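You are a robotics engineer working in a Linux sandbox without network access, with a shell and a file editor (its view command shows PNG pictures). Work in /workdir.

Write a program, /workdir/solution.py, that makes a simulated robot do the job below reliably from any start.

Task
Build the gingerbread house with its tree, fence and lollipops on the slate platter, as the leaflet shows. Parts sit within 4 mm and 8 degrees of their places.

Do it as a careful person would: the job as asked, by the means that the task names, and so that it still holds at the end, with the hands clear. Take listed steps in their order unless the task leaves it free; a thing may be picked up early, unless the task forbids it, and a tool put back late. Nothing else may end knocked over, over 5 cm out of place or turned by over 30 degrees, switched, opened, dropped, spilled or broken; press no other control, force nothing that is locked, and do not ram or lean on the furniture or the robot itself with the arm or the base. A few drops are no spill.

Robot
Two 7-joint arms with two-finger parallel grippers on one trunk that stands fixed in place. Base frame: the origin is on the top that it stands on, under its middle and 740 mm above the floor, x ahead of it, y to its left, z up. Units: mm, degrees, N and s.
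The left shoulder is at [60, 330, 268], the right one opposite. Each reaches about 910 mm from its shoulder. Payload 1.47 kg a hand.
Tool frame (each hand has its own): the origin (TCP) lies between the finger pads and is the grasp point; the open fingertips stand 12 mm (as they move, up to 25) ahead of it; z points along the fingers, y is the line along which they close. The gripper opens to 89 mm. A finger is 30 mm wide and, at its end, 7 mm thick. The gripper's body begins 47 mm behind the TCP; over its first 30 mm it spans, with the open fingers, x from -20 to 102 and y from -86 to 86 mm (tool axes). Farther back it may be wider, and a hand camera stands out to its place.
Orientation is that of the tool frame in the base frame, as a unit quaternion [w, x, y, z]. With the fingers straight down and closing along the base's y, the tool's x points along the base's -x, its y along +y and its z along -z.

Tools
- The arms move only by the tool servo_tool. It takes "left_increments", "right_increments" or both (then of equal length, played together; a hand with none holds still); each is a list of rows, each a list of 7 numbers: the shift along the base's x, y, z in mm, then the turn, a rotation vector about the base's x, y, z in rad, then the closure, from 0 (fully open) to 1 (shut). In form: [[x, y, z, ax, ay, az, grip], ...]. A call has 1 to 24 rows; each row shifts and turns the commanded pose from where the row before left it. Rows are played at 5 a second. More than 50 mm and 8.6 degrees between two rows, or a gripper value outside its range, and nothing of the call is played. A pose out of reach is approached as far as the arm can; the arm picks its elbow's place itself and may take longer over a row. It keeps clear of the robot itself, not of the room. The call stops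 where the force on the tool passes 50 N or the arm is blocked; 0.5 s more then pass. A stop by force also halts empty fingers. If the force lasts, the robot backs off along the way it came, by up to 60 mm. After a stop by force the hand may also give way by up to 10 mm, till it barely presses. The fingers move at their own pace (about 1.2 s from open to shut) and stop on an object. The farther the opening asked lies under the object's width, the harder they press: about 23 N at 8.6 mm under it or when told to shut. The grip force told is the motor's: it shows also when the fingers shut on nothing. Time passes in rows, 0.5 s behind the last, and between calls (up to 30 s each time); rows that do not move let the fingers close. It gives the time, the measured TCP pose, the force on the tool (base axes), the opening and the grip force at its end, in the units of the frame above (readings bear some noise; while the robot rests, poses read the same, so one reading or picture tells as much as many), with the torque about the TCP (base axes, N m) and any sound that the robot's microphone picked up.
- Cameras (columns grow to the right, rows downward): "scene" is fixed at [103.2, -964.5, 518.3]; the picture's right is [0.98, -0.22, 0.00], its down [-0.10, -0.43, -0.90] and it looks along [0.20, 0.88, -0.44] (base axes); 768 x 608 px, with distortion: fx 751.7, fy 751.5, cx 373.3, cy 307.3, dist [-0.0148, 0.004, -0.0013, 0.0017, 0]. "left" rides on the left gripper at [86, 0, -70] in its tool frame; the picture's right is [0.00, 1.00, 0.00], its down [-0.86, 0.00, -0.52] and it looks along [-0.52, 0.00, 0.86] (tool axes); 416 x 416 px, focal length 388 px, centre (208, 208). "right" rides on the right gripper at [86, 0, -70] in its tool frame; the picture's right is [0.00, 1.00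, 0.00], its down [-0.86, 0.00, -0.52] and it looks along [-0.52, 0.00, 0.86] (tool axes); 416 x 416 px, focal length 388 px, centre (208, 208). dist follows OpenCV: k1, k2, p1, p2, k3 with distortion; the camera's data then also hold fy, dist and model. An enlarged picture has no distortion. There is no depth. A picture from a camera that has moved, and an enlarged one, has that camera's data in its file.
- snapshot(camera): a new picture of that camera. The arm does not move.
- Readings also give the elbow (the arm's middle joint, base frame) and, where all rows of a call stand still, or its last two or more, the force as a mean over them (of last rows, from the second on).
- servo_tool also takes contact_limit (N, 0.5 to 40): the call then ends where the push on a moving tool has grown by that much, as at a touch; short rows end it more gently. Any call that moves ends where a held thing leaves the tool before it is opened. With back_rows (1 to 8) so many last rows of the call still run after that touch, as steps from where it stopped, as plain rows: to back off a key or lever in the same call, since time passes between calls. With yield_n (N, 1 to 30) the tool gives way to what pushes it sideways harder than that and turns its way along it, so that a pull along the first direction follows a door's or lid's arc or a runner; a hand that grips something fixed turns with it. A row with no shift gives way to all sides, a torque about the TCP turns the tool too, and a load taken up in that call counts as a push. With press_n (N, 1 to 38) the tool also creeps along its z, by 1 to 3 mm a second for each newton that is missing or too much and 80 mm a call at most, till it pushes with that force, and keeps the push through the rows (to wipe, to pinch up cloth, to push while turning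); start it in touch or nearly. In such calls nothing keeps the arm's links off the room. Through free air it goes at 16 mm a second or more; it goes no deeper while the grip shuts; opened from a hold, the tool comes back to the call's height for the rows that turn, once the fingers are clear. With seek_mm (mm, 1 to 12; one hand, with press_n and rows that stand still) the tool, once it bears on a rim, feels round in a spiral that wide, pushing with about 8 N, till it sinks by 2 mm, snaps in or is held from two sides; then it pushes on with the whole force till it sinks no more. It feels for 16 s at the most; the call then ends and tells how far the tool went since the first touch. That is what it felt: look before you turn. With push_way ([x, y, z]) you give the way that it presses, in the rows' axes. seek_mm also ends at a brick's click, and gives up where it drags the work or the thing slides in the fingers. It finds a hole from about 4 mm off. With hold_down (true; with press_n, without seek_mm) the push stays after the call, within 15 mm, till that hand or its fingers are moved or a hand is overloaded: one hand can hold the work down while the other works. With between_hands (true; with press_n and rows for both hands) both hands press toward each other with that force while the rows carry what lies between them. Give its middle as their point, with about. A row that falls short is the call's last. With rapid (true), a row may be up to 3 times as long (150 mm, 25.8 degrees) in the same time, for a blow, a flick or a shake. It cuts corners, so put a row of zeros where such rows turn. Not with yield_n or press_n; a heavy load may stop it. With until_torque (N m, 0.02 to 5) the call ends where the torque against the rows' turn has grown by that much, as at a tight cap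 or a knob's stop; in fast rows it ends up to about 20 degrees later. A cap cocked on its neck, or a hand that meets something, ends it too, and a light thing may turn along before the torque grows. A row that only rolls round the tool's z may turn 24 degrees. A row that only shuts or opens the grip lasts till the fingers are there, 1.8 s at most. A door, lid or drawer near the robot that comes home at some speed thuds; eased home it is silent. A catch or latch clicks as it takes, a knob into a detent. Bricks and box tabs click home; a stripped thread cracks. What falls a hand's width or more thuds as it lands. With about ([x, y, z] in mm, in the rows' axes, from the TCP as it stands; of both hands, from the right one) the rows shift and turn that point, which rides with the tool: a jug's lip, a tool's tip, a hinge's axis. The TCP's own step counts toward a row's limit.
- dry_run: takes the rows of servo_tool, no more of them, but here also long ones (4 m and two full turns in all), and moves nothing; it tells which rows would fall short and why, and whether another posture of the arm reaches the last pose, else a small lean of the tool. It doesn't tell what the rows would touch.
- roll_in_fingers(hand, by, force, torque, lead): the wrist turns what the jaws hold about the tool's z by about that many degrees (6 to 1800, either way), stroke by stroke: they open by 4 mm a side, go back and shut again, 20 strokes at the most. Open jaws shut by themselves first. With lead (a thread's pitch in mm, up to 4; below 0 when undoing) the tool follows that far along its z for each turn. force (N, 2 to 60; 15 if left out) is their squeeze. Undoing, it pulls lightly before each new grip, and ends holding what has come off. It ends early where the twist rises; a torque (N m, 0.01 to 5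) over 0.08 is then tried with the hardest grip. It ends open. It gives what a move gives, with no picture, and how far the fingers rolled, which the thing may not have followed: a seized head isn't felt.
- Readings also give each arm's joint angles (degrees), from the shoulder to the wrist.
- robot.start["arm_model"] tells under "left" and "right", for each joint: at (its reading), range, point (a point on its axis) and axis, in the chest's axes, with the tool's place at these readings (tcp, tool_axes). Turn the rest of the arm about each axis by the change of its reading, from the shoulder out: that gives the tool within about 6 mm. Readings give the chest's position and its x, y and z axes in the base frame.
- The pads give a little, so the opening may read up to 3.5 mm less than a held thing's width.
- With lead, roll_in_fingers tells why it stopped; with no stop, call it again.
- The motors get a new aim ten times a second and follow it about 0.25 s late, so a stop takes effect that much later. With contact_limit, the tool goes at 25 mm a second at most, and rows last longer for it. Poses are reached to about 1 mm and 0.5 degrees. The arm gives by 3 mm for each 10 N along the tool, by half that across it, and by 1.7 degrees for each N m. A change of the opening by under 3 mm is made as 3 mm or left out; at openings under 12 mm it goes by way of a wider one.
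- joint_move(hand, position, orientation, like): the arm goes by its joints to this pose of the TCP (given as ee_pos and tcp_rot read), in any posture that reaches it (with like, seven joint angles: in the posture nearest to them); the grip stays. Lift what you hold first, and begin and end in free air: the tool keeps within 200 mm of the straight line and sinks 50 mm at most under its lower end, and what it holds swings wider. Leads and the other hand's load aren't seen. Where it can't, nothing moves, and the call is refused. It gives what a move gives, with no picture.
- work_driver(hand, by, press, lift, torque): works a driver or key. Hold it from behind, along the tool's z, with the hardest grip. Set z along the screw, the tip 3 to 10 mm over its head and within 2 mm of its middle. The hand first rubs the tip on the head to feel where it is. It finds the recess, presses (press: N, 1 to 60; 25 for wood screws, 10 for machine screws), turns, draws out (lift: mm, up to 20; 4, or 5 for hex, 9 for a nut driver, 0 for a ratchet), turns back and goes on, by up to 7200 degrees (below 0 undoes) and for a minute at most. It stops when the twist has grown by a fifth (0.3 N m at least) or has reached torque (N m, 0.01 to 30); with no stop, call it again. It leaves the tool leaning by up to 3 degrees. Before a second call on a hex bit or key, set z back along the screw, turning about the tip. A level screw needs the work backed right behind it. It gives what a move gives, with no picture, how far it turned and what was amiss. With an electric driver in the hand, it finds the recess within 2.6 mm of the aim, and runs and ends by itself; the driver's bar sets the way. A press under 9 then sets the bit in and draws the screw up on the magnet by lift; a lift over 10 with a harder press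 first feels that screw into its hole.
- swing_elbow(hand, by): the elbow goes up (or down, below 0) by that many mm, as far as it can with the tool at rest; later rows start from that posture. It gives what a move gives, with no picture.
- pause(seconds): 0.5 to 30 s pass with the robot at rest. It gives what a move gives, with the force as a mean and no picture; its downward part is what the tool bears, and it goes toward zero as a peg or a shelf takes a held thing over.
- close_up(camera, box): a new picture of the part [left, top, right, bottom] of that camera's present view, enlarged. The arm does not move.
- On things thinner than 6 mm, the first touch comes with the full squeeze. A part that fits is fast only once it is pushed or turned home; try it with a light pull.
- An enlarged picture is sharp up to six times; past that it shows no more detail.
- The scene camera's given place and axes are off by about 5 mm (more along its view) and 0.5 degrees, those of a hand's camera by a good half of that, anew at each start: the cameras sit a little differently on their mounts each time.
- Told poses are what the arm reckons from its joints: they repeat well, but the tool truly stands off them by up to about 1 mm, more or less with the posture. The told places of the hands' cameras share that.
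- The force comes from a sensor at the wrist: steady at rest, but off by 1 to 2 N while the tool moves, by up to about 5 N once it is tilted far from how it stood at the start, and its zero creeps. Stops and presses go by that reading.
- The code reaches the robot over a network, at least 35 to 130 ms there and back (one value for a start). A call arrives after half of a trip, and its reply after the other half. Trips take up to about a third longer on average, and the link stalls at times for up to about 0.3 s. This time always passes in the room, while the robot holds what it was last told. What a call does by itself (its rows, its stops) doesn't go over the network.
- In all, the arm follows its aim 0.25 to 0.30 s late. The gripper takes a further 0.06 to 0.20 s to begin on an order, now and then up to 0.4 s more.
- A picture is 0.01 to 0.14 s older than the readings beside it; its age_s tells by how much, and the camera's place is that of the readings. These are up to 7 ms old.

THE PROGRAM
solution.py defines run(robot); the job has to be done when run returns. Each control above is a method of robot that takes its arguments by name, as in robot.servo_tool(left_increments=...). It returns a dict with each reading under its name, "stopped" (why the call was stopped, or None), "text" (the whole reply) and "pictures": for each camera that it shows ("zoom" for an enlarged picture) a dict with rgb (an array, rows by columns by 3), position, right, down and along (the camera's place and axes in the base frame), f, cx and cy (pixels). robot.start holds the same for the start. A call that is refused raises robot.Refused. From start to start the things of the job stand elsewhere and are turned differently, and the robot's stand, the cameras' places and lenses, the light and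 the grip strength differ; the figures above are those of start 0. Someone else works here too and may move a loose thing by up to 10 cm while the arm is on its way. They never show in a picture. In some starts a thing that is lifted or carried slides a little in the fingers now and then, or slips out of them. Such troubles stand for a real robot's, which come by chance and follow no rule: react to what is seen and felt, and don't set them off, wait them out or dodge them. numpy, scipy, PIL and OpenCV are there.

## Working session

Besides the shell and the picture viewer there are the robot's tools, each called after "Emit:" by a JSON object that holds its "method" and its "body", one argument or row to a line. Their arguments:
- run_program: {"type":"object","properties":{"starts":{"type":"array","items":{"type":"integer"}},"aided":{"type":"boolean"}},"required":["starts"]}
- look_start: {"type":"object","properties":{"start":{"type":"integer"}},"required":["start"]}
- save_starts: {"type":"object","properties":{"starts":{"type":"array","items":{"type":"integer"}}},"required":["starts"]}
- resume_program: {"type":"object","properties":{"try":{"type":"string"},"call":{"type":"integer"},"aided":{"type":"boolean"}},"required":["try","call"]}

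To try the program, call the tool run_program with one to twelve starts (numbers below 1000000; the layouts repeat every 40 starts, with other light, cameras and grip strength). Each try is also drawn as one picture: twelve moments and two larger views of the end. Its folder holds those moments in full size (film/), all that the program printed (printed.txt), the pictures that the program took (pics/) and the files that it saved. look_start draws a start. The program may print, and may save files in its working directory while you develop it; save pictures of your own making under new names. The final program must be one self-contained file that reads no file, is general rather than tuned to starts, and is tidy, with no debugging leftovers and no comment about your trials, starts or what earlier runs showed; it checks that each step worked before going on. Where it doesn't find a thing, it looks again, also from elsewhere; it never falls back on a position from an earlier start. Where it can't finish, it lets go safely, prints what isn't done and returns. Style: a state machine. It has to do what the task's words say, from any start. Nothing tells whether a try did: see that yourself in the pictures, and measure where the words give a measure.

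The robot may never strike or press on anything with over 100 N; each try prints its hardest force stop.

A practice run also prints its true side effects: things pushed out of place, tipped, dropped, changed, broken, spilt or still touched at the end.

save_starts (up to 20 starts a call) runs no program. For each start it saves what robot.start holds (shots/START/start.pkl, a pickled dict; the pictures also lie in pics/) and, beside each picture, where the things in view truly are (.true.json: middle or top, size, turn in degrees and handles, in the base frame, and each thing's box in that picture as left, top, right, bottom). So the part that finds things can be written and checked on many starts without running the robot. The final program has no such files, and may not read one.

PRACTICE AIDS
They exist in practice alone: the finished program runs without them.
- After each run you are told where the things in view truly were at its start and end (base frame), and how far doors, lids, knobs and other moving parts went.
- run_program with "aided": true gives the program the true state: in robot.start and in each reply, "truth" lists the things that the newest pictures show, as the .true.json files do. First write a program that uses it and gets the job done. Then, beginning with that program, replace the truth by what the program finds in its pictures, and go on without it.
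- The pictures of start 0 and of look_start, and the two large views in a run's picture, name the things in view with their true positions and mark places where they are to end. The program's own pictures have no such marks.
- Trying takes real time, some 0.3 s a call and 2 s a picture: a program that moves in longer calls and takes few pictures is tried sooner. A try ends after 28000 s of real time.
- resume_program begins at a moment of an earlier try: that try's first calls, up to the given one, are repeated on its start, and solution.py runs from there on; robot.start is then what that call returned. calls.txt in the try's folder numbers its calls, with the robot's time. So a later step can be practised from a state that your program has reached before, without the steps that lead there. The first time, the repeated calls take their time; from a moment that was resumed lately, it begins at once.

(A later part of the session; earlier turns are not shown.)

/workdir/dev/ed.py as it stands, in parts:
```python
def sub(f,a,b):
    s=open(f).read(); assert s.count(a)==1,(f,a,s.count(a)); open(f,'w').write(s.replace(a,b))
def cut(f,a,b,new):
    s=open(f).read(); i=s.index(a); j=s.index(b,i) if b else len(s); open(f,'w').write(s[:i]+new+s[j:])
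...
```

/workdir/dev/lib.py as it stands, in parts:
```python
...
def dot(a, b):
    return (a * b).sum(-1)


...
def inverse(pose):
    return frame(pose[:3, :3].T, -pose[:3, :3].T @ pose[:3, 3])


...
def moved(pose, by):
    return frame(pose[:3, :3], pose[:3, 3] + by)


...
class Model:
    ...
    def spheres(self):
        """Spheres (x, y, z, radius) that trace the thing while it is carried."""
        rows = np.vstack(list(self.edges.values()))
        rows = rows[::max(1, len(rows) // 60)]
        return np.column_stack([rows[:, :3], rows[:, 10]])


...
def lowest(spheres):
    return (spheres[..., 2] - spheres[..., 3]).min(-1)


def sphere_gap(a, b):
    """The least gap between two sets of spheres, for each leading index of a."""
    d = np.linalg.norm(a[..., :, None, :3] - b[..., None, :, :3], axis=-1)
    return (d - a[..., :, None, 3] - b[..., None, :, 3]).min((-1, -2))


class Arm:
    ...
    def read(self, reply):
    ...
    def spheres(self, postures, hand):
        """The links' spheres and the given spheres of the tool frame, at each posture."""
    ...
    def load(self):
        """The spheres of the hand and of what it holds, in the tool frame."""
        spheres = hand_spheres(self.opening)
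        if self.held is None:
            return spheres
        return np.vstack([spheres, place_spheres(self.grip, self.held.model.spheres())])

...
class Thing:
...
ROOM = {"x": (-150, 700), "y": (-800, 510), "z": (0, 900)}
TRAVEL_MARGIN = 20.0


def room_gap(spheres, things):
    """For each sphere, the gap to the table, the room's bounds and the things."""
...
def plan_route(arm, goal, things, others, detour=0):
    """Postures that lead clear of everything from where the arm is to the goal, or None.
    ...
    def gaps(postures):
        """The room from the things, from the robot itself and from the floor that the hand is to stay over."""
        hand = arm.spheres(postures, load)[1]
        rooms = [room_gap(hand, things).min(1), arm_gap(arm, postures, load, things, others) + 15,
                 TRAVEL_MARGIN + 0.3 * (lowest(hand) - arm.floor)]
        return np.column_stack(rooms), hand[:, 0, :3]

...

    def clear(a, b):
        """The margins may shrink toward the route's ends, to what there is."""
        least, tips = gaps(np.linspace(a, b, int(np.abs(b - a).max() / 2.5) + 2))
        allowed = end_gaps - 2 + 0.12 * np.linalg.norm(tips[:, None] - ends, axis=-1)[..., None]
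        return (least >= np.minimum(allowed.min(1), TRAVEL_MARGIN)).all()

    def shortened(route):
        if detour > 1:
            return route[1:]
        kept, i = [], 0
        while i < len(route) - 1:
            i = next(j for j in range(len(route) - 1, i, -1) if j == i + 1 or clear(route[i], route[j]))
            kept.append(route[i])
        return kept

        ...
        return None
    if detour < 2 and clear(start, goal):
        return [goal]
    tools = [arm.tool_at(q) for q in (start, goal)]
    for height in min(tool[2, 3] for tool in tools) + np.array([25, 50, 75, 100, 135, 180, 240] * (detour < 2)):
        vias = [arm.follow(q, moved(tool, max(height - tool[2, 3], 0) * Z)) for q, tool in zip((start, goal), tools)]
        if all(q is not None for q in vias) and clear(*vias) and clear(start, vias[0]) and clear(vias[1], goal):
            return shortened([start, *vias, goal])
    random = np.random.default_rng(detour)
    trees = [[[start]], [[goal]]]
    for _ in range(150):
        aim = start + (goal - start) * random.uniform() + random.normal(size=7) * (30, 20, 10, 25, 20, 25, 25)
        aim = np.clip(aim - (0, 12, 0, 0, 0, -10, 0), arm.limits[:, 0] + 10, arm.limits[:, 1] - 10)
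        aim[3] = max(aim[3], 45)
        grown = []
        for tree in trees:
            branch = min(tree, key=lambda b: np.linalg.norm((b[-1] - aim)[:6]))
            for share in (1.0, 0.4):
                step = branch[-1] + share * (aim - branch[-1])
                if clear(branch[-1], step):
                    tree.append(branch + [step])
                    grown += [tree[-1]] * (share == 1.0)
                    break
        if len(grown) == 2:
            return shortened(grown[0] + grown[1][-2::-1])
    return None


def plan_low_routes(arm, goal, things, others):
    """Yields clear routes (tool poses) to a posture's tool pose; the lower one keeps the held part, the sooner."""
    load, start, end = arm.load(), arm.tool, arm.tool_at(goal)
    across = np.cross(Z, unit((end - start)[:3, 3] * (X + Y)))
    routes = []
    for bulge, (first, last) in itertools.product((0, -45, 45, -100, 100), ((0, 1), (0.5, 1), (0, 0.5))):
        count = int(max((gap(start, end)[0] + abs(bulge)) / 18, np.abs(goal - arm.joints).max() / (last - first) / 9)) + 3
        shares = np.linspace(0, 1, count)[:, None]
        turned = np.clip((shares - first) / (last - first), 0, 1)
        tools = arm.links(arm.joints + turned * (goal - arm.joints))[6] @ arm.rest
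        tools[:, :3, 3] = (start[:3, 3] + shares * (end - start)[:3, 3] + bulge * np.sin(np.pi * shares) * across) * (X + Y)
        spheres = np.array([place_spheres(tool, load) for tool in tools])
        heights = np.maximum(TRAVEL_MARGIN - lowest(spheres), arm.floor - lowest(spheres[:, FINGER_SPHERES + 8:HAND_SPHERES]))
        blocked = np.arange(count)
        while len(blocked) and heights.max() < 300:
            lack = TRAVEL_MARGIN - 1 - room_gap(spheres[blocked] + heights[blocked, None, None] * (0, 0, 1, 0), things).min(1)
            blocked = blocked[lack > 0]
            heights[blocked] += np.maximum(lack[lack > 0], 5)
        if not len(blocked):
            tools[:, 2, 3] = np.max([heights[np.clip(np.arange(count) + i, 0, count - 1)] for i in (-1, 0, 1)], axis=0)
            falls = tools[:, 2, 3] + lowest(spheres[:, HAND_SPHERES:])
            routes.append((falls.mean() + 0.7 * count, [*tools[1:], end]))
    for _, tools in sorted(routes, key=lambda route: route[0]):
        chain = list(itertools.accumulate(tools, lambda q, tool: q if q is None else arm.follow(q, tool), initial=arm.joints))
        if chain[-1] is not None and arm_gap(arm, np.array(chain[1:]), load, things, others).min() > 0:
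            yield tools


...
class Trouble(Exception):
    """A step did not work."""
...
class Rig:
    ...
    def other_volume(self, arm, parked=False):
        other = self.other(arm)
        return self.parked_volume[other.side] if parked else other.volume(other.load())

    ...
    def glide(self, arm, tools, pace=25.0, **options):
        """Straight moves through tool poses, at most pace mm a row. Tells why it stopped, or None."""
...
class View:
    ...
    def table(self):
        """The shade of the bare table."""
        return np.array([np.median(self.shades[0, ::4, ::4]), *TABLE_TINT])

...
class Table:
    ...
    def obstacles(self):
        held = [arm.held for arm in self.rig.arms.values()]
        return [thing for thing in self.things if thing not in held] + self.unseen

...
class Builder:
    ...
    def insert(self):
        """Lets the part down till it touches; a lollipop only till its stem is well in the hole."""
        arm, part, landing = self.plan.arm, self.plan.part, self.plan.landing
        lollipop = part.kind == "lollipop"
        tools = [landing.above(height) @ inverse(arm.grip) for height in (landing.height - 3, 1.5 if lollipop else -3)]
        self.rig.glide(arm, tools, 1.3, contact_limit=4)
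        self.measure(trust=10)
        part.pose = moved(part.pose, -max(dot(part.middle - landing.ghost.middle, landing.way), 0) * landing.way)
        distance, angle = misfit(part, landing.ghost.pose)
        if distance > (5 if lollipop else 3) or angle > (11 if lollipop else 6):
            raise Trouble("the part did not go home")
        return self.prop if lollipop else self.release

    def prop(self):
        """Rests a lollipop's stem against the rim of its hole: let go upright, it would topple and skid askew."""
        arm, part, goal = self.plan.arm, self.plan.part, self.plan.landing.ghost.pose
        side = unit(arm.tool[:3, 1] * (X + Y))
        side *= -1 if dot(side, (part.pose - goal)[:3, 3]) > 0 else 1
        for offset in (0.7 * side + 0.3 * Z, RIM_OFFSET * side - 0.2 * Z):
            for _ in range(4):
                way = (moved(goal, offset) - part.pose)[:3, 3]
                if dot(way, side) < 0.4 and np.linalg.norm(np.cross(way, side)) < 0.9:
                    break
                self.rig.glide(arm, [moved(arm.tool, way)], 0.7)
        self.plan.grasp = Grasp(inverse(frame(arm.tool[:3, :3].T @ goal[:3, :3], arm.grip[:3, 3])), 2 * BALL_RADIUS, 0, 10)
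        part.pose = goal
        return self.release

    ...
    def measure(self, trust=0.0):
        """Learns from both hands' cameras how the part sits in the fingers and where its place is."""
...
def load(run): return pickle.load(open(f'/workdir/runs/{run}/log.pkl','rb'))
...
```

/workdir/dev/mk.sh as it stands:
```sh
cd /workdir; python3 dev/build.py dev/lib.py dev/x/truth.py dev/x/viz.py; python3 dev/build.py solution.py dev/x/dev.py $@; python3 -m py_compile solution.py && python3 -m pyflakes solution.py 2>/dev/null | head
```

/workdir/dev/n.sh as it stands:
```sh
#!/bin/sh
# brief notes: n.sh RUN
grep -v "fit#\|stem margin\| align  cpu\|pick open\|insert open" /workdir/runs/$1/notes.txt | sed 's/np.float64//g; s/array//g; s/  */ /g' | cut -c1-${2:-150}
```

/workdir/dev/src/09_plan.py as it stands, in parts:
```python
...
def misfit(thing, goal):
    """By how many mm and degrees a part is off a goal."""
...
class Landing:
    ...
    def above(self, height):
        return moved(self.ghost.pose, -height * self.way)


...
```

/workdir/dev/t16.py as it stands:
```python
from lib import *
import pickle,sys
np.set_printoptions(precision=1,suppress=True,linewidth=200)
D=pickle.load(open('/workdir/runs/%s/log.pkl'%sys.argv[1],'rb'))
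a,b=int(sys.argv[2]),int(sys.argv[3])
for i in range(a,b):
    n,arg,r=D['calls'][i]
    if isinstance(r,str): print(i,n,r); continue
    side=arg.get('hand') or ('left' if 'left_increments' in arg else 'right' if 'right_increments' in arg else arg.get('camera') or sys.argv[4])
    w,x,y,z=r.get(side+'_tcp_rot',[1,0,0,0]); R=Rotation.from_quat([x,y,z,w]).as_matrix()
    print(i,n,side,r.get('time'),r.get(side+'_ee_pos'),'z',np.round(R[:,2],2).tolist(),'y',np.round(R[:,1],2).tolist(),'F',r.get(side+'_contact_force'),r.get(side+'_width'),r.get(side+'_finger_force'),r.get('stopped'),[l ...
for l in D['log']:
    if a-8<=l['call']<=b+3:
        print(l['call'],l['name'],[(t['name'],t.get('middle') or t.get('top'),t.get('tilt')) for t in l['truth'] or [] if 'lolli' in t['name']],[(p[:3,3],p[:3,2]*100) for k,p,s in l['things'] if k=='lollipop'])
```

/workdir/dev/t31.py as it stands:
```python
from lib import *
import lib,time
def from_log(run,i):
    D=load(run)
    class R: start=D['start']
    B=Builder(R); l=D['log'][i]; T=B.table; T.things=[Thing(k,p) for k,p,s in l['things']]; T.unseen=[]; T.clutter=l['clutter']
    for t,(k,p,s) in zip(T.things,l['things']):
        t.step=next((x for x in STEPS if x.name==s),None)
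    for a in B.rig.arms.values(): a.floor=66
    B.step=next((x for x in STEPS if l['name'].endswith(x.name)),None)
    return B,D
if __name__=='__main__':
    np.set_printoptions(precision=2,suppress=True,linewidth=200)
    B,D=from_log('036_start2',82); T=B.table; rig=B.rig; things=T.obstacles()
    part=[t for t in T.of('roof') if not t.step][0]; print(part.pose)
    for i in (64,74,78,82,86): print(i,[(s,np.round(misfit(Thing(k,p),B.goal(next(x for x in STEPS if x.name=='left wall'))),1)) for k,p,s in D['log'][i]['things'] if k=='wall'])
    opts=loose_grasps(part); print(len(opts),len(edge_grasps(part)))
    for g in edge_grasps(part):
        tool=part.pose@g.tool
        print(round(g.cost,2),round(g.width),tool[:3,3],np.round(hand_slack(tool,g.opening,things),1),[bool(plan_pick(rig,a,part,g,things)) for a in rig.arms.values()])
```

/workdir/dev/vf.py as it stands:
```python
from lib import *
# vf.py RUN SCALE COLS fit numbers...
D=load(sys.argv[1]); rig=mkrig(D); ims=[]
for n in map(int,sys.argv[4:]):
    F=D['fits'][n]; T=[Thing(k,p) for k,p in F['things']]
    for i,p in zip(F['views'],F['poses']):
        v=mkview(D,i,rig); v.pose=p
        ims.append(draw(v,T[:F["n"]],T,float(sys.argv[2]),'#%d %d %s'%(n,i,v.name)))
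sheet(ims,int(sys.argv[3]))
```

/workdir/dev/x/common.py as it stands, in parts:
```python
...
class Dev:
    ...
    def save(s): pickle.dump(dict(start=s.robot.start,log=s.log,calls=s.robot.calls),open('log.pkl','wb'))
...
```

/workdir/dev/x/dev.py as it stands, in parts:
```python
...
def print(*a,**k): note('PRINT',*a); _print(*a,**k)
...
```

```bash
cd /workdir/dev; cat >> t31.py <<'E'
E
python3 - <<'E'
import re
s=open('t31.py').read()
s=s.replace("    for a in B.rig.arms.values(): a.floor=66\n","    for k,a in B.rig.arms.items(): a.floor=66; a.joints=l['joints'][k]; a.tool=l['tools'][k]; a.opening=l['openings'][k]; a.correction=l['corr'][k]; a.cast=l['cast'][k]; a.calibrated=True\n")
open('t31.py','w').write(s)
E
cat > t40.py <<'E'
from t31 import *
np.set_printoptions(precision=1,suppress=True,linewidth=200)
B,D=from_log('039_start3',-1); rig=B.rig; T=B.table; things=T.obstacles()
for k,a in rig.arms.items():
    print(k,a.joints,a.tool[:3,3],a.tool[:3,2]*100,a.opening,'park',rig.parking[k])
    others=rig.other_volume(a); load=a.load()
    for q in (a.joints,rig.parking[k]):
        body,hand=a.spheres(q[None],load)
        root = np.concatenate([np.tile(a.column, (1, 1, 1)), body[:, :4]], axis=1)
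        print('  room',room_gap(hand,things).min(),'links',room_gap(body[:,2:],things).min()-10,'own',sphere_gap(hand,root)-26,sphere_gap(body[:,10:],root)-31,'other',sphere_gap(hand,others)-45,sphere_gap(body,others)-45,'low',lowest(hand))
    for d in range(3):
        t0=time.time(); r=plan_route(a,rig.parking[k],things,others,d); print(d,r,time.time()-t0)
E
python3 t40.py
```

```text
left [100.3  21.2 -22.3 121.2 -43.3  64.8 138.3] [290.5 -61.  106.5] [ 66.1  36.9 -65.4] 26.8 park [ -8.3 -31.5  -0.7 117.4  -0.4  94.1 -19. ]
  room 51.23017591086841 links 35.361138579206255 own [308.8] [179.5] other [24.5] [39.8] low [79.4]
  room 65.09218596031872 links 30.61659760897095 own [226.7] [187.7] other [55.8] [145.2] low [375.3]
0 None 4.604372501373291
1 None 4.2358574867248535
2 None 4.3624022006988525
right [ 36.4  30.5  34.3  92.7 -30.2  89.3 -21.3] [336.8  74.4 155.9] [  8.5 -47.4 -87.7] 14.0 park [-37.5 -31.1  -0.6 117.2  -0.3  93.9 -28. ]
  room 89.39167745948748 links 91.46415716277298 own [338.7] [233.3] other [48.] [24.5] low [128.1]
  room 205.00947436004162 links 39.80034000822246 own [230.2] [188.2] other [306.7] [7.] low [375.1]
0 None 2.814622402191162
1 None 2.9459385871887207
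2 None 2.7617428302764893
```

```bash
cd /workdir/dev; python3 -c "
from PIL import Image
import glob
f=sorted(glob.glob('../runs/039_start3/film/*'));print(f[-3:]); Image.open(f[-1]).save('m1.png')"
```

```text
['../runs/039_start3/film/09_499s.png', '../runs/039_start3/film/10_651s.png', '../runs/039_start3/film/11_789s.png']
```

View /workdir/dev/m1.png

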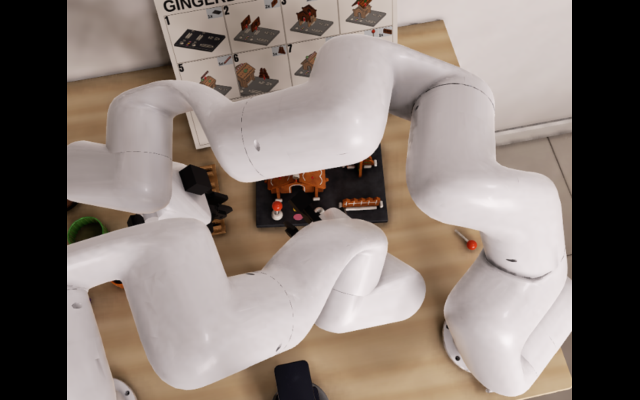

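```bash
cd /workdir/dev; python3 - <<'E'
from ed import *
cut(S,'''    def clear(a, b):
        """The margins may shrink''','''    def shortened(route):''','''    def advance(a, b):
        """The postures from a toward b that are clear. The margins may shrink toward the route's ends, to what there is."""
        postures = np.linspace(a, b, int(np.abs(b - a).max() / 2.5) + 2)
        for first in range(0, len(postures), 12):
            least, tips = gaps(postures[first:first + 12])
            allowed = end_gaps - 2 + 0.12 * np.linalg.norm(tips[:, None] - ends, axis=-1)[..., None]
            blocked = (least < np.minimum(allowed.min(1), TRAVEL_MARGIN)).any(1)
            if blocked.any():
                return postures[:first + np.argmax(blocked)]
        return postures

    def clear(a, b):
        return np.allclose([a, *advance(a, b)][-1], b)

    def grow(tree, aim):
        """Leads the nearest branch of a tree toward an aim, and tells the branch."""
        branch = tree[np.argmin(np.linalg.norm((np.array([b[-1] for b in tree]) - aim) * JOINT_LEVERS, axis=1))]
        postures = advance(branch[-1], aim)
        arrived = np.allclose(postures[-1:], aim) and len(postures) > 0
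        if arrived or len(postures) > 3:
            branch = branch + [postures[-1 if arrived else -2]]
            tree.append(branch)
        return branch

''')
cut(S,'''    trees = [[[start]], [[goal]]]''','''def plan_low_routes''','''    trees = [[[start]], [[goal]]]
    for number, boldness in enumerate(np.linspace(1, 2, 900)):
        aim = start + (goal - start) * random.uniform() + boldness * random.normal(size=7) * (30, 20, 10, 25, 20, 25, 25)
        aim = np.clip(aim - (0, 12, 0, 0, 0, -10, 0), arm.limits[:, 0] + 10, arm.limits[:, 1] - 10)
        aim[3] = max(aim[3], 45)
        way = 1 if number % 2 else -1
        first = grow(trees[::way][0], aim)
        second = grow(trees[::way][1], first[-1])
        if np.allclose(first[-1], second[-1]):
            return shortened((first + second[-2::-1])[::way])
    return None


''')
sub(S,'''TRAVEL_MARGIN = 20.0
''','''TRAVEL_MARGIN = 20.0
JOINT_LEVERS = np.array([1, 1, 0.8, 0.8, 0.5, 0.5, 0.2])
''')
E
cat ed.py; sh mk.sh; python3 t40.py; python3 t16.py 039_start3 452 479 right | grep joint_move | cut -c1-150
```

```text
def sub(f,a,b):
    s=open(f).read(); assert s.count(a)==1,(f,a,s.count(a)); open(f,'w').write(s.replace(a,b))
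def cut(f,a,b,new):
    s=open(f).read(); i=s.index(a); j=s.index(b,i) if b else len(s); open(f,'w').write(s[:i]+new+s[j:])
import glob
G,P,A,S,R,V,F,N,L,T,M=sorted(glob.glob('/workdir/dev/src/*.py')); DEV='/workdir/dev/x/dev.py'
left [100.3  21.2 -22.3 121.2 -43.3  64.8 138.3] [290.5 -61.  106.5] [ 66.1  36.9 -65.4] 26.8 park [ -8.3 -31.5  -0.7 117.4  -0.4  94.1 -19. ]
  room 51.23017591086841 links 35.361138579206255 own [308.8] [179.5] other [24.5] [39.8] low [79.4]
  room 65.09218596031872 links 30.61659760897095 own [226.7] [187.7] other [55.8] [145.2] low [375.3]
0 [array([ 93.3, -23.1,   0.6, 150.9, -47.2,  63.6,  54.6]), array([ 85.3, -23.4,  10.8, 119.1, -12.2,  88.9,  19.7]), array([ 86.3, -27.5,  11.8, 112.6, -13.4,  91.2,  12.2]), array([104.8, -20.4,   2.9,  91.3, -39.2,  80.5,  71. ]), array([ 76.3, -28. ,   6.1,  92. , -23.6,  62.1,  99.4]), array([ -8.3, -31.5,  -0.7, 117.4,  -0.4,  94.1, -19. ])] 7.675213098526001
1 [array([101.5, -20.3,  -9.6, 135.1, -26.3,  54.2,  80.4]), array([ 96.9, -25.4,   9.3, 116.7, -16.5, 112.9, -22.7]), array([ 60.5, -33.1,  21.7,  89.2, -29.6, 113.9,  88.3]), array([ 43.4, -30.3,  -5.7, 100.2,  -1. ,  70.9,  35.2]), array([ -8.3, -31.5,  -0.7, 117.4,  -0.4,  94.1, -19. ])] 8.22990894317627
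2 [array([ 96.6,  19.4, -21.7, 121.3, -41.9,  65.9, 133.3]), array([ 96.3,  19.2, -21.9, 123.5, -40.4,  66.3, 128.3]), array([ 91.5,  -8. ,  -0.4, 137.6, -77.9,  64.7,  71.2]), array([ 81.6, -11.4,   0.3, 140.1, -71.3,  67.8,  61.6]), array([ 78. ,  -7.3,   3.1, 135. , -39.5,  59.4,  37.3]), array([ 93.6, -14. ,   1. , 142.3, -17.2,  65. ,  81.6]), array([ 85. , -26.7,   0.4, 142.8, -12.6,  87.4,  79.1]), array([ 82.2, -26.2,   0. , 137.4, -11.1,  91.5,  71.6]), array([ 79.4, -25.8,   0.6, 136.9, -10.3,  93.8,  59.3]), array([ 73.4, -24. ,  25.5, 107.9,  -3.2,  89.8,  51.4]), array([ 80.2, -26.6,  15.3,  88. , -42.5, 104.8,  32.6]), array([ 93. , -29.1, -15.9, 101.1, -61. , 114.7,  75.3]), array([ 82.8, -26.3, -18.7,  92.9, -75.5, 113.2,  62.9]), array([ 78.3, -17.6, -16.5, 102.5, -86.5, 102.5,  74.7]), array([ 64.8, -25. , -15.1, 106.4, -37.8,  65.5,  69. ]), array([ 52.1,  -5.3,  -7. ,  95.1, -37. ,  69. ,  62. ]), array([ 34. , -15.3,  -1. ,  83.5, -35.6,  70. ,  35. ]), array([ 15.2, -18. , -11.4, 128.4, -18. , 118.6,  11.5]), array([ 15.1, -25.5, -18.1, 129.9, -22.1, 112.2,  15.6]), array([ 19.4, -23.4, -23.8, 139.4, -11. ,  84.8,  54.4]), array([ 22.2, -22.7, -19.8, 140. ,  -4.6,  84.7,  45.1]), array([ -8.3, -31.5,  -0.7, 117.4,  -0.4,  94.1, -19. ])] 8.945820093154907
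right [ 36.4  30.5  34.3  92.7 -30.2  89.3 -21.3] [336.8  74.4 155.9] [  8.5 -47.4 -87.7] 14.0 park [-37.5 -31.1  -0.6 117.2  -0.3  93.9 -28. ]
  room 89.39167745948748 links 91.46415716277298 own [338.7] [233.3] other [48.] [24.5] low [128.1]
  room 205.00947436004162 links 39.80034000822246 own [230.2] [188.2] other [306.7] [7.] low [375.1]
0 None 8.926571130752563
1 None 9.043300867080688
2 None 9.041707515716553
456 joint_move right 762.4 [456.1, -267.5, 363.3] z [-0.17, -0.33, -0.93] y [0.72, -0.69, 0.11] F [-0.8, -0.7, 1.1] 14.0 0.1 None []
457 joint_move right 764.8 [337.6, 73.8, 290.4] z [0.09, -0.47, -0.88] y [0.98, 0.17, 0.0] F [-0.8, -0.6, 1.0] 14.0 0.0 None []
458 joint_move right 766.8 [336.7, 74.4, 156.0] z [0.09, -0.47, -0.88] y [0.98, 0.17, 0.0] F [-1.1, -0.5, 1.1] 14.0 0.0 None []
```

```bash
cd /workdir/dev; cat > t41.py <<'E'
from t31 import *
import glob,os
np.set_printoptions(precision=1,suppress=True,linewidth=200)
for run in sys.argv[1:]:
    D=load(run); out=[]
    idx=[i for i,l in enumerate(D['log']) if l['name'].startswith('check') and not (i+1<len(D['log']) and D['log'][i+1]['name']==l['name'])]
    for i in idx:
        B,_=from_log(run,i); rig=B.rig; things=B.table.obstacles(); s=D['log'][i]['name'][6:12]
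        for k,a in rig.arms.items():
            t0=time.process_time(); r=plan_route(a,rig.parking[k],things,rig.other_volume(a),0); dt=time.process_time()-t0
            if r is None or dt>1.5: out.append('%s %s %s %.0fs'%(s,k[0],r and len(r),dt))
    print(run,len(idx),out,flush=True)
E
(python3 t41.py 039_start2 039_start3 039_start6 036_start16 > o1.txt &) ; python3 t41.py 039_start8 039_start19 036_start22 036_start29; sleep 20; cat o1.txt
```

```text
039_start8 12 ['left r r 5 3s', 'right  r 6 6s']
039_start19 11 ['left r r 3 2s', 'right  l 4 2s']
036_start22 12 []
036_start29 13 ['right  r 5 4s']
039_start2 12 ['left r r 5 4s', 'right  l 2 2s', 'forked r 4 2s', 'left l l 4 4s']
039_start3 11 ['left r l 4 2s', 'right  l 4 2s', 'left l l 6 6s', 'left l r None 8s']
039_start6 12 ['left r l 5 3s', 'right  l 4 4s', 'left l l None 0s']
```

```bash
cd /workdir/dev; sed 's/np.float64//g; s/array//g; s/  */ /g' ../runs/039_start3/notes.txt | awk '$1>=364 && $1<=442' | cut -c1-170; python3 t16.py 039_start3 372 380 right | grep -v "^[0-9]* [ais]" | cut -c1-260
```

```text
 364 637 low carry n 13 fall mean 42 max 43 astray 37
 369 642 fit#47 [94, 95] P m0.90/371 [ 0.2 -0.3] | fence m0.87/140 [ 0.2 0.5 -0.5] [-1.1 0.2 0.7] 
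 374 647 fit#48 [96, 97] P m0.87/290 [0. 0.1] | fence m0.88/135 [0.2 0.1 0.2] [-0.6 0.2 -0.4] 
 379 652 fit#49 [98, 99] P m0.91/263 [0.1 0. ] | fence m0.81/108 [-0.1 0. 0.2] [ 1.4 -0.2 1. ] 
 379 652 insert open 5.2 squeeze 26.9 misfit 4.2 1.4 cpu 0
 379 652 PRINT fence: the part did not go home
 387 665 fit#50 [100, 101] P m0.91/717 [0.5 0.6] 
 387 665 fit#51 [100, 101] wall ra m0.00/0 [0. 0. 0.] [0. 0. 0.] 
 387 665 fit#52 [100, 101] garden m0.90/196 [ 0.9 -0.2 0. ] [0. 0. 0.] 
 390 672 low carry n 6 fall mean 41 max 41 astray 37
 395 679 fit#53 [102, 103] P m0.90/371 [-0.6 -0.5] | fence m0.86/128 [ 0. 0. -0.4] [-0. -0.2 -0.2] 
 400 683 fit#54 [104, 105] P m0.88/289 [-0. -0.2] | fence m0.88/138 [ 0.3 -0. 0.3] [-1.2 0.4 -0.7] 
 405 687 fit#55 [106, 107] P m0.87/295 [0.2 0.1] | fence m0.87/132 [-0.1 0.2 0. ] [-0.1 -0.2 0.2] 
 410 692 fit#56 [108, 109] P m0.94/261 [0. 0.1] | fence m0.79/105 [-0. -0.1 -0.1] [ 1.1 -0. 0.8] 
 410 692 insert open 5.2 squeeze 26.9 misfit 4.3 1.2 cpu 0
 410 692 PRINT fence: the part did not go home
 418 705 fit#57 [110, 111] P m0.92/751 [0. 0.7] 
 418 705 fit#58 [110, 111] wall ra m0.00/0 [0. 0. 0.] [0. 0. 0.] 
 418 705 fit#59 [110, 111] garden m0.89/164 [-0. -0.8 0. ] [0. 0. 0.1] 
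 421 711 low carry n 5 fall mean 41 max 42 astray 35
 426 716 fit#60 [112, 113] P m0.90/375 [-0.2 -0.6] | fence m0.83/129 [-0. -0.2 -0.2] [ 0.1 -0.1 -0.5] 
 431 720 fit#61 [114, 115] P m0.86/291 [-0. -0.] | fence m0.85/147 [-0.1 -0.2 0. ] [-0.2 0. 0.4] 
 436 726 fit#62 [116, 117] P m0.92/230 [ 0.2 -0. ] | fence m0.64/120 [ 0.1 -0. -0.1] [-0.9 -0.1 -0.4] 
 436 726 insert open 5.2 squeeze 26.5 misfit 0.4 1.1 cpu 2
 442 734 fit#63 [118, 119] P m0.95/373 [-0.1 -0. ] | fence m0.86/207 [-0. -0.1 -0.5] [-0.7 -1.1 0. ] 
 442 734 check misfit 0.6 0.6 cpu 0
 442 734 == left lollipop left cost 1.7 width 19 
372 pause right 646.8 [339.9, -183.3, 61.7] z [0.02, 0.0, -1.0] y [-0.99, 0.15, -0.02] F [-0.6, -0.1, 0.4] 5.2 27.2 None []
373 close_up left None None z [0.0, 0.0, 1.0] y [0.0, 1.0, 0.0] F None None None None []
375 pause right 650.6 [340.8, -182.6, 53.9] z [0.02, -0.0, -1.0] y [-0.99, 0.15, -0.02] F [-1.1, -0.1, 0.0] 5.2 26.9 None []
377 pause right 652.0 [340.8, -182.6, 53.9] z [0.02, -0.0, -1.0] y [-0.99, 0.15, -0.02] F [-1.4, -0.1, -0.1] 5.2 26.9 None []
378 close_up left None None z [0.0, 0.0, 1.0] y [0.0, 1.0, 0.0] F None None None None []
```

```bash
cd /workdir/dev; python3 - <<'E'
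from ed import *
sub(S,'np.random.default_rng(detour)','np.random.default_rng([detour, len(arm.shunned)])')
cut(M,'''        tools = [landing.above(height) @ inverse(arm.grip) for height in (landing.height - 3''','''    def prop(self)''','''        height = landing.height - 3
        for _ in range(3):
            tools = [landing.above(h) @ inverse(arm.grip) for h in (height, 1.5 if lollipop else -3)]
            self.rig.glide(arm, tools, 1.3, contact_limit=4)
            self.measure(trust=10)
            height = 1 - dot(part.middle - landing.ghost.middle, landing.way)
            part.pose = moved(part.pose, min(height - 1, 0) * landing.way)
            distance, angle = misfit(part, landing.ghost.pose)
            if distance < (5 if lollipop else 3) and angle < (11 if lollipop else 6):
                return self.prop if lollipop else self.release
            if angle > 15:
                break
        raise Trouble("the part did not go home")

''')
E
cat src/09_plan.py
```

```text
# ----------------------------------------------------------------------------- grasps

APPROACH = 70.0
STANDOFF = 15.0
NUDGE = 45.0


class Grasp:
    """A pose of the shut tool in a part's frame, and the part's width between the fingers."""

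    def __init__(self, tool, width, cost=0.0, clearance=12.0):
        self.tool, self.width, self.cost = tool, width, cost
        self.opening = min(width + clearance, FULL_OPENING)


def pinch(tips, width):
    """The tool pose whose fingertips' middle has the given pose."""
    return tips @ shift(z=-tip_reach(width))


def grasps(thing):
    """The usual ways to take a part so that it can be put in its place."""
    if thing.kind == "roof":
        return [Grasp(pinch(turn(Y, a) @ shift(y=4.5 + abs(lean) / 3.9) @ turn(X, 90) @ turn(Y, lean), 16), 16,
                      0.1 * (a % 90 > 0) + abs(lean) / 8, 16)
                for a in range(0, 360, 30) for lean in (0, -12, 12, -22, 22)]
    if thing.kind == "candy stick":
        return [Grasp(pinch(turn(Y, 90) @ shift(z=3.0 - abs(lean) / 8) @ turn(Y, lean) @ turn(X, roll) @ flip, 12), 12,
                      abs(lean) / 12 + abs(roll) / 8)
                for lean in (0, -20, 20) for roll in (0, -10, 10) for flip in FLIPS]
    if thing.kind == "lollipop":
        found = []
        sides = likenesses(thing.kind)[::3] if thing.pose[2, 2] > 0.5 else [np.eye(4)]
        for side, lean, flip in itertools.product(sides, (0, 22, 30, 38, 46), FLIPS):
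            tips = side @ turn(Y, 100 + lean) @ shift(lean / 4.6, 0, 6.0 - lean / 30)
            found.append(Grasp(pinch(tips @ flip, 19), 2 * BALL_RADIUS, (lean / 46) ** 2, 15))
        return found
    return face_grasps(thing, [0], [0], (22, 17, 14))


def face_grasps(thing, leans=range(-45, 46, 15), offsets=range(-42, 43, 14), depths=(22, 16)):
    """Grasps by a biscuit's faces, from above it or leaning in its plane, beside its middle by the offsets."""
    body, found = thing.model.filling("biscuit", 1500), []
    area = np.prod((thing.model.high - thing.model.low)[::2]) / len(body)
    for lean, offset, depth in itertools.product(leans, offsets, depths):
        way = shift(z=thing.model.high[2] / 2) @ turn(Y, 180 + lean) @ shift(offset)
        across, _, along = apply(inverse(way), body).T
        along = along[np.abs(across) < 15]
        if len(along) and (along < along.min() + depth).sum() * area > 140:
            cost = (22 - depth) / 12 + abs(lean) / 30 + abs(offset) / 25
            found += [Grasp(pinch(way @ shift(z=along.min() + depth) @ flip, 6), 6, cost) for flip in FLIPS]
    return found


def edge_grasps(thing):
    """Grasps by opposite edges of a biscuit, from the face that is up."""
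    corners = np.insert(thing.model.solids[0].outline, 1, 0, axis=1)
    rim = np.vstack([[a, *along_line(a, b, 1.0)] for a, b in zip(corners, np.roll(corners, -1, axis=0))])
    middle, found = thing.model.filling("biscuit", 500).mean(0) * Z, []
    for angle, offset in itertools.product(range(0, 360, 18), range(-60, 61, 6)):
        way = shift(*middle) @ turn(Y, angle) @ turn(X, np.copysign(90, thing.pose[2, 1])) @ shift(offset)
        across, along, _ = apply(inverse(way), rim).T
        between, beside = np.abs(across) < 14.5, np.abs(across) < 17.5
        if between.sum() < 20:
            continue
        low, high = along[between].min(), along[between].max()
        touches = [across[between & (np.abs(along - end) < 0.4)] for end in (low, high)]
        first, last = max(map(min, touches)), min(map(max, touches))
        steepness = max(low - along[beside].min(), along[beside].max() - high)
        if 20 < high - low < 78 and last - first > -3 and steepness < 1.4:
            lever = max(first + offset, -last - offset, 0)
            for depth in (6.0, 2.2, 1.0):
                tips = way @ shift(0, (low + high) / 2, depth)
                cost = lever / 15 + ramp(last - first, 12, 0) + ramp(depth, 3, 1)
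                found.append(Grasp(pinch(tips, high - low), high - low, cost, 10))
    return found


def loose_grasps(thing):
    """The ways to take a part that is only to be handed over or laid down elsewhere."""
    found = []
    if "biscuit" in thing.model.edges:
        return edge_grasps(thing) + face_grasps(thing, range(0, 360, 30), depths=[16])
    if thing.kind == "lollipop":
        leans = [(0, 0), (0, 9), (15, 3.3), (15, 9), (30, 6.5), (30, 9.5), (42, 9.5), (55, 9.5)]
        for azimuth, (lean, offset), side, roll in itertools.product(range(0, 360, 15), leans, (-1, 1), (0, -12, 12)):
            tips = shift(*thing.pose[:3, 3]) @ turn(Z, azimuth) @ turn(Y, 180 + side * lean) @ turn(X, roll) \
                @ shift(side * offset, 0, 6.0 - lean / 30 - abs(roll) / 7)
            cost = abs(dot(tips[:3, 1], thing.pose[:3, 2])) + offset / 10 + abs(roll) / 8
            found.append(Grasp(inverse(thing.pose) @ pinch(tips, 19), 2 * BALL_RADIUS, cost, 10))
        return found
    if thing.kind == "candy stick":
        for end, lean, roll, flip in itertools.product((-56, 56), (0, -25, 25), (0, -22, 22, -34, 34), FLIPS):
            tips = turn(Y, 90) @ shift(x=end * 47 / 56) @ turn(X, roll) @ turn(Y, lean) @ shift(end * 9 / 56, 0, 3.0) @ flip
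            found.append(Grasp(pinch(tips, 12), 12, 2 + abs(lean) / 20 + abs(roll) / 20, 8))
    return grasps(thing) + found


def likenesses(kind):
    """The turns that leave a part as it is."""
    if kind == "roof":
        return [np.eye(4), turn(Y, 180)]
    if kind == "candy stick":
        return [turn(Z, roll) @ turn(X, flip) for roll in (0, -25, 25) for flip in (0, 180)]
    return [turn(Z, a) for a in range(0, 360, 20 if kind == "lollipop" else 180)]


def misfit(thing, goal):
    """By how many mm and degrees a part is off a goal."""
    if thing.kind == "lollipop":
        return gap(thing.pose, goal)[0], angle_between(thing.pose[:3, 2], goal[:3, 2])
    distance = np.linalg.norm(thing.middle - Thing(thing.kind, goal).middle)
    if thing.kind == "candy stick":
        return distance, min(angle_between(thing.pose[:3, 2], s * goal[:3, 2]) for s in (-1, 1))
    return distance, min(gap(thing.pose, goal @ likeness)[1] for likeness in likenesses(thing.kind))


def in_place(part, goal, strict=False):
    """A lollipop is judged by its ball, which tells its lean better than the thin stem does."""
    distance, angle = misfit(part, goal)
    reach, lean = (4.6, 12) if part.kind == "lollipop" else (4.0, 7)
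    return distance < (3.3 if strict else reach) and angle < lean


# ----------------------------------------------------------------------------- plans

MEETING_SPOTS = np.array(list(itertools.product((200, 260, 330, 400), (-240, -160, -80, 0, 80), (80, 120, 180))), float)


class Landing:
    """A pose on a base (or on the table) to which a part is let down from a height."""

    def __init__(self, kind, pose, height, base=None, cost=0.0):
        self.ghost, self.height, self.cost = Thing(kind, pose, base), height, cost

    @property
    def way(self):
        return -self.ghost.pose[:3, 1] if self.ghost.kind == "roof" and self.ghost.base else -Z

    def above(self, height):
        return moved(self.ghost.pose, -height * self.way)


class Transfer:
    """One arm's plan to take a part and let it down at a landing, or to hold it up for the next Transfer."""

    def __init__(self, cost, arm, part, grasp, landing, pick_posture, place_posture, then=None):
        self.cost, self.arm, self.part, self.grasp, self.landing = cost, arm, part, grasp, landing
        self.pick_posture, self.place_posture, self.then = pick_posture, place_posture, then


def lean_cost(tool):
    lean = angle_between(tool[:3, 2], -Z)
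    return (lean / 50) ** 2 if lean < 70 else np.inf


def plan_pick(rig, arm, part, grasp, things):
    """The cost of taking a part and the posture to begin at, or None."""
    if rig.holder and rig.holder.held is part:
        return (0.0, None) if arm.held is part else None
    tool = part.pose @ grasp.tool
    return plan_reach(arm, [tool @ shift(z=-APPROACH), tool], grasp.opening, things, rig.other_volume(arm, True))


def plan_place(rig, arm, grasp, landing, things):
    """The cost of letting a part down and the posture to begin at, or None."""
    tools = [landing.above(height) @ grasp.tool for height in (landing.height + STANDOFF, 0)]
    return plan_reach(arm, tools, grasp.width + 8, things, rig.other_volume(arm, True))


def plan_transfer(rig, part, options, landings, things):
    """The cheapest Transfer of a part, with one of the grasps, to one of the landings; or None."""
    rest = [t for t in things if t is not part]
    best, limit = None, np.inf
    for grasp, arm in itertools.product(sorted(options, key=lambda g: g.cost), rig.arms.values()):
        costs = [grasp.cost + landing.cost + lean_cost(landing.ghost.pose @ grasp.tool) for landing in landings]
        pick = min(costs, default=np.inf) < limit and plan_pick(rig, arm, part, grasp, things)
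        for landing, cost in zip(landings, costs):
            place = pick and cost + pick[0] < limit and plan_place(rig, arm, grasp, landing, rest)
            if place and cost + pick[0] + place[0] < limit:
                best = Transfer(cost + pick[0] + place[0], arm, part, grasp, landing, pick[1], place[1])
                limit = best.cost - 0.05
    return best


def plan_relay(rig, part, options, spots, landings, things):
    """The cheapest Transfer of a part to a spot on the table from which it can go to a landing; or None."""
    rest, stops = [t for t in things if t is not part], []
    for spot, degrees in itertools.product(spots, range(0, 360, 60)):
        pose = shift(*spot) @ turn(Z, degrees) @ lying(part.kind)
        ghost = Thing(part.kind, pose)
        onward = plan_transfer(rig, ghost, grasps(ghost), landings, rest + [ghost])
        if onward:
            stops.append((onward.cost, pose))
    rolls = likenesses(part.kind) if part.kind == "candy stick" else [np.eye(4)]
    stops = [Landing(part.kind, pose @ roll, 12, cost=cost)
             for cost, pose in sorted(stops, key=lambda stop: stop[0])[:12] for roll in rolls]
    return plan_transfer(rig, part, options, stops, things)


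def plan_rest(rig, arm, spots, things):
    """The cheapest Transfer that puts what a hand holds on the table, just as it hangs; or None."""
    hanging = POINTING_DOWN @ arm.grip
    part, hand = place_spheres(hanging, arm.held.model.spheres()), place_spheres(POINTING_DOWN, hand_spheres(arm.opening))
    low = min(lowest(part), lowest(hand) - 1)
    stops = [Landing(arm.held.kind, shift(*spot, -low) @ turn(Z, degrees) @ hanging, 12)
             for spot, degrees in itertools.product(spots, range(0, 360, 60))]
    return plan_transfer(rig, arm.held, [present_grasp(arm)], stops, things)


def present_grasp(arm):
    return Grasp(inverse(arm.grip), arm.opening + 0.4)


def hands_gap(given, taken):
    """The least gap between two hands at a part while one comes and the other goes, and while either is away."""
    giver, taker = (np.array([place_spheres(grasp.tool @ shift(z=-back), hand_spheres(grasp.opening))
                              for back in (0, 15, 35, APPROACH)]) for grasp in (given, taken))
    gaps = np.array([sphere_gap(taker, giver[0]), sphere_gap(giver, taker[0])])
    return gaps.min(), gaps[:, -1].min()


def plan_meeting(rig, giver, part, given, taken, things):
    """The part's pose and the giver's and the taker's posture for a hand-over in the air, low over bare table; or None."""
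    taker, options = rig.other(giver), []
    between = z_along(given.tool[:3, 2] - taken.tool[:3, 2], (given.tool + taken.tool)[:3, 3] / 2)
    for spot, degrees, roll in itertools.product(MEETING_SPOTS, (0, -30, 30), range(0, 360, 30)):
        pose = z_along(heading(bearing(taker.shoulder - giver.shoulder) + degrees), spot) @ turn(Z, roll) @ inverse(between)
        rising = max((pose @ grasp.tool)[2, 2] for grasp in (given, taken))
        if rising < 0.2:
            options.append((spot[2] / 60 + 4 * rising + abs(degrees) / 60 + np.linalg.norm(spot - part.middle) / 300, pose))
    below = np.array([(*pose[:2, 3], 35) for _, pose in options])
    costs = [cost for cost, _ in options] + 3 * ramp(np.min([thing.distance(below) for thing in things], axis=0), 90, 20)
    for _, pose in (options[i] for i in np.argsort(costs)):
        if room_gap(place_spheres(pose, part.model.spheres()), things).min() > 25:
            give, take = ([pose @ grasp.tool @ shift(z=-APPROACH), pose @ grasp.tool] for grasp in (given, taken))
            if min(hand_slack(tools[0], 40, things)[1] for tools in (give, take)) > 15:
                offer = plan_reach(giver, give[::-1], given.opening, things, rig.other_volume(giver, True))
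                fetch = offer and plan_reach(taker, take, taken.opening, things, giver.volume(posture=offer[1]))
                if fetch and offer[0] + fetch[0] < 6:
                    return pose, offer[1], fetch[1]
    return None


def plan_handover(rig, part, options, landings, things):
    """The cheapest Transfer of a biscuit, with one of the grasps, to the other hand and so to a landing; or None."""
    rest, pairs = [t for t in things if t is not part], []
    for giver in rig.arms.values():
        taker = rig.other(giver)
        picks = [(grasp, plan_pick(rig, giver, part, grasp, things)) for grasp in options]
        picks = sorted([(grasp.cost + pick[0], grasp, pick[1]) for grasp, pick in picks if pick], key=lambda p: p[0])
        for taken in (grasps(part) if part.kind == "roof" else face_grasps(part, depths=[20])) if picks else []:
            fitting = []
            for cost, given, posture in picks[:40]:
                near, apart = hands_gap(given, taken)
                if near > 8 and apart > 46:
                    fitting.append((cost + 2 * ramp(near, 25, 8), given, posture))
            places = [(plan_place(rig, taker, taken, landing, rest), landing) for landing in landings if fitting]
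            for (place, landing), (cost, given, posture) in itertools.product(places, fitting):
                if place:
                    onward = Transfer(taken.cost + place[0], taker, part, taken, landing, None, place[1])
                    pairs.append(Transfer(cost + onward.cost, giver, part, given, None, posture, None, onward))
    for plan in sorted(pairs, key=lambda pair: pair.cost)[:12]:
        meeting = plan_meeting(rig, plan.arm, part, plan.grasp, plan.then.grasp, rest)
        if meeting:
            pose, plan.place_posture, plan.then.pick_posture = meeting
            plan.landing = Landing(part.kind, pose, 0)
            return plan
    return None


def plan_nudge(rig, part, things, inland):
    """An arm, its first posture and the ends of a level push by shut fingers that gives a part more room; or None.

    The part is to ram nothing, nor to get nearer to the table's edge: inland tells how far a point is from that.
    """
    rest, options = [t for t in things if t is not part], []
    spheres, fingers = place_spheres(part.pose, part.model.spheres()), hand_spheres(0)[:FINGER_SPHERES]
    for degrees in bearing(np.cross(Z, part.pose[:3, 1])) + np.arange(0, 360, 15):
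        way = heading(degrees)
        rooms = room_gap(spheres + np.outer(np.linspace(0, NUDGE, 16), (*way, 0))[:, None] + (0, 0, 1, 0), rest)
        rammed = rooms[1:].min() < min(rooms[0].min(), 0) - 2
        if rammed or inland(part.middle + NUDGE * way) < min(inland(part.middle), 10):
            continue
        gain = np.diff(np.minimum(rooms[[0, -1]], 30).mean(1))[0]
        for aside, height, yaw in itertools.product((0, -9, 9, -18, 18), (1.5, 11, 20), range(0, 360, 90)):
            tips = shift(*part.middle[:2], lowest(spheres) + height) @ turn(Z, degrees) @ shift(y=aside) @ turn(Z, yaw)
            tool = pinch(tips @ POINTING_DOWN, 0)
            backs = np.arange(90, 0, -3)
            gaps = part.distance(apply(tool, fingers[:, :3]) - backs[:, None, None] * way) - fingers[:, 3]
            if gaps.min() < -1.5:
                back = backs[np.argmax(gaps.min(1) < 0)]
                options.append((abs(aside) / 10 + height / 20 - gain / 2, [moved(tool, (d - back) * way) for d in (-10, NUDGE)]))
    for _, (start, end) in sorted(options, key=lambda option: option[0]):
        if min(hand_slack(start, 0, things)) > 1:
            plans = [(plan_reach(arm, [moved(start, APPROACH * Z), start, end], 0, rest, rig.other_volume(arm, True)), arm)
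                     for arm in rig.arms.values()]
            if any(plan for plan, _ in plans):
                (_, posture), arm = min((pair for pair in plans if pair[0]), key=lambda pair: pair[0][0])
                return arm, posture, start, end
    return None
```

```bash
cd /workdir/dev; sh n.sh 039_start19 170 | tail -62
```

```text
 233 414 STOPPED joint_move stopped (left hand): the held thing left the tool; the commanded pose is now the measured one
 233 414 PRINT right roof: the part has left the fingers
 254 462 fallen#31 roof (([ 179.6, -292.3, 10.6]), ([-0., 0., 1.]), ([ 0.9, -0.4, 0. ])) cpu 3
 254 462 search cpu 18
 254 462 == right roof left cost 5.6 width 16 
 267 488 REFUSED joint_move it found no way there; nothing moved
 268 492 STOPPED joint_move stopped (left hand): the held thing left the tool; the commanded pose is now the measured one
 268 492 PRINT right roof: the part has left the fingers
 288 533 fallen#37 roof (([ 199.3, -292.9, 10.6]), ([ 0., -0., 1.]), ([-0.9, 0.5, 0. ])) cpu 3
 288 533 search cpu 15
 288 533 nudge cpu 10
 288 533 PRINT right roof: no part is in sight and in reach
 309 600 search cpu 19
 309 600 == right roof left cost 3.4 width 16 
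 321 623 low carry n 20 fall mean 39 max 87 astray 35
 343 648 check misfit 0.8 0.4 cpu 0
 343 648 == candy stick left cost 0.2 width 12 
 357 680 low carry n 32 fall mean 71 max 129 astray 18
 378 704 check misfit 0.4 0.1 cpu 0
 378 704 == forked tree right cost 1.0 width 6 
 389 723 low carry n 15 fall mean 39 max 42 astray 26
 411 747 check misfit 0.4 1.4 cpu 0
 411 747 == pointed tree right cost 0.7 width 6 
 426 778 low carry n 30 fall mean 48 max 94 astray 11
 449 810 check misfit 1.1 0.5 cpu 0
 449 810 == fence right cost 0.6 width 6 
 460 834 low carry n 16 fall mean 39 max 48 astray 23
 481 856 check misfit 0.5 0.7 cpu 0
 481 856 == left lollipop right cost 3.3 width 19 
 493 882 low carry n 19 fall mean 38 max 53 astray 70
 517 911 check misfit 3.1 4.6 TRUE tilt [] cpu 0
 517 911 choose cpu 18
 517 911 PRINT right lollipop: no part is in sight and in reach
 532 953 choose cpu 17
 532 953 PRINT right lollipop: no part is in sight and in reach
 547 1001 choose cpu 18
 552 1033 PRINT right lollipop: the part had to be nudged
 566 1056 fallen#81 lollipop (([ 372.2, -320.3, 14.8]), ([-0.9, 0.4, 0. ]), ([0.4, 0.9, 0.2])) cpu 5
 566 1056 choose cpu 18
 573 1099 PRINT right lollipop: the part had to be nudged
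 587 1120 fallen#85 lollipop (([ 367. , -321.7, 14.8]), ([-0.8, 0.6, 0. ]), ([0.6, 0.8, 0.2])) cpu 5
 587 1120 choose cpu 17
 592 1159 PRINT right lollipop: the part had to be nudged
 608 1190 fallen#89 lollipop (([ 363.8, -322.1, 15.2]), ([-0.8, 0.7, 0. ]), ([0.7, 0.7, 0.1])) cpu 5
 608 1190 search cpu 11
 608 1190 choose cpu 16
 613 1226 PRINT right lollipop: the part had to be nudged
 627 1248 fallen#93 lollipop (([ 361.6, -323.8, 14.7]), ([-0.7, 0.7, 0. ]), ([0.7, 0.7, 0.2])) cpu 5
 627 1248 choose cpu 16
 633 1284 PRINT right lollipop: the part had to be nudged
 648 1307 fallen#97 lollipop (([ 362.5, -323.7, 15.1]), ([-0.7, 0.7, 0. ]), ([0.7, 0.7, 0.2])) cpu 5
 648 1307 choose cpu 16
 653 1344 PRINT right lollipop: the part had to be nudged
 669 1376 fallen#101 lollipop (([ 362. , -323.7, 14.9]), ([-0.7, 0.7, 0. ]), ([0.7, 0.7, 0.1])) cpu 5
 669 1376 search cpu 11
 669 1376 choose cpu 16
 674 1411 PRINT right lollipop: the part had to be nudged
 688 1433 fallen#105 lollipop (([ 359.9, -324.1, 14.9]), ([-0.7, 0.7, 0. ]), ([0.7, 0.7, 0.2])) cpu 5
 688 1433 choose cpu 16
 694 1471 PRINT right lollipop: the part had to be nudged
 709 1494 fallen#109 lollipop (([ 360.3, -324. , 15. ]), ([-0.7, 0.7, 0. ]), ([0.7, 0.7, 0.2])) cpu 5
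 710 1502 PRINT Not done: right lollipop.
```

```bash
cd /workdir/dev; grep -n "fallen#81\|fallen#109" ../runs/039_start19/notes.txt | cut -c1-60; python3 - <<'E'
from lib import *
D=load('039_start19')
for i,l in enumerate(D['log']):
    if 515<=l['call']<=570: print(i,l['call'],l['name'],[(np.round(p[:3,3],1).tolist(),np.round(p[:3,2],2).tolist()) for k,p,s in l['things'] if k=='lollipop' and not s])
E
python3 vf.py 039_start19 1 4 81 109
```

```text
162: 566 1056    fallen#81 lollipop (array([ 372.2, -320.3, 
206: 709 1494    fallen#109 lollipop (array([ 360.3, -324. ,
125 515 check left lollipop [([286.8, 23.3, 54.1], [-0.0, -0.0, 1.0]), ([387.1, -304.4, 15.7], [0.36, 0.93, 0.09])]
126 517 check left lollipop [([286.8, 23.3, 54.1], [-0.0, -0.0, 1.0]), ([387.1, -304.4, 15.7], [0.36, 0.93, 0.09])]
127 523 search right lollipop [([387.1, -304.4, 15.7], [0.36, 0.93, 0.09])]
128 526 search right lollipop [([387.1, -304.4, 15.7], [0.36, 0.93, 0.09])]
129 529 search right lollipop [([387.1, -304.4, 15.7], [0.36, 0.93, 0.09])]
130 532 search right lollipop [([387.1, -304.4, 15.7], [0.36, 0.93, 0.09])]
131 536 search right lollipop [([386.2, -304.2, 16.6], [0.34, 0.93, 0.12])]
132 539 search right lollipop [([386.2, -304.2, 16.6], [0.34, 0.93, 0.12])]
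133 542 search right lollipop [([386.2, -304.2, 16.6], [0.34, 0.93, 0.12])]
134 547 search right lollipop [([386.2, -304.2, 16.6], [0.34, 0.93, 0.12])]
135 556 search right lollipop []
136 559 search right lollipop []
137 563 search right lollipop []
138 566 search right lollipop []
```

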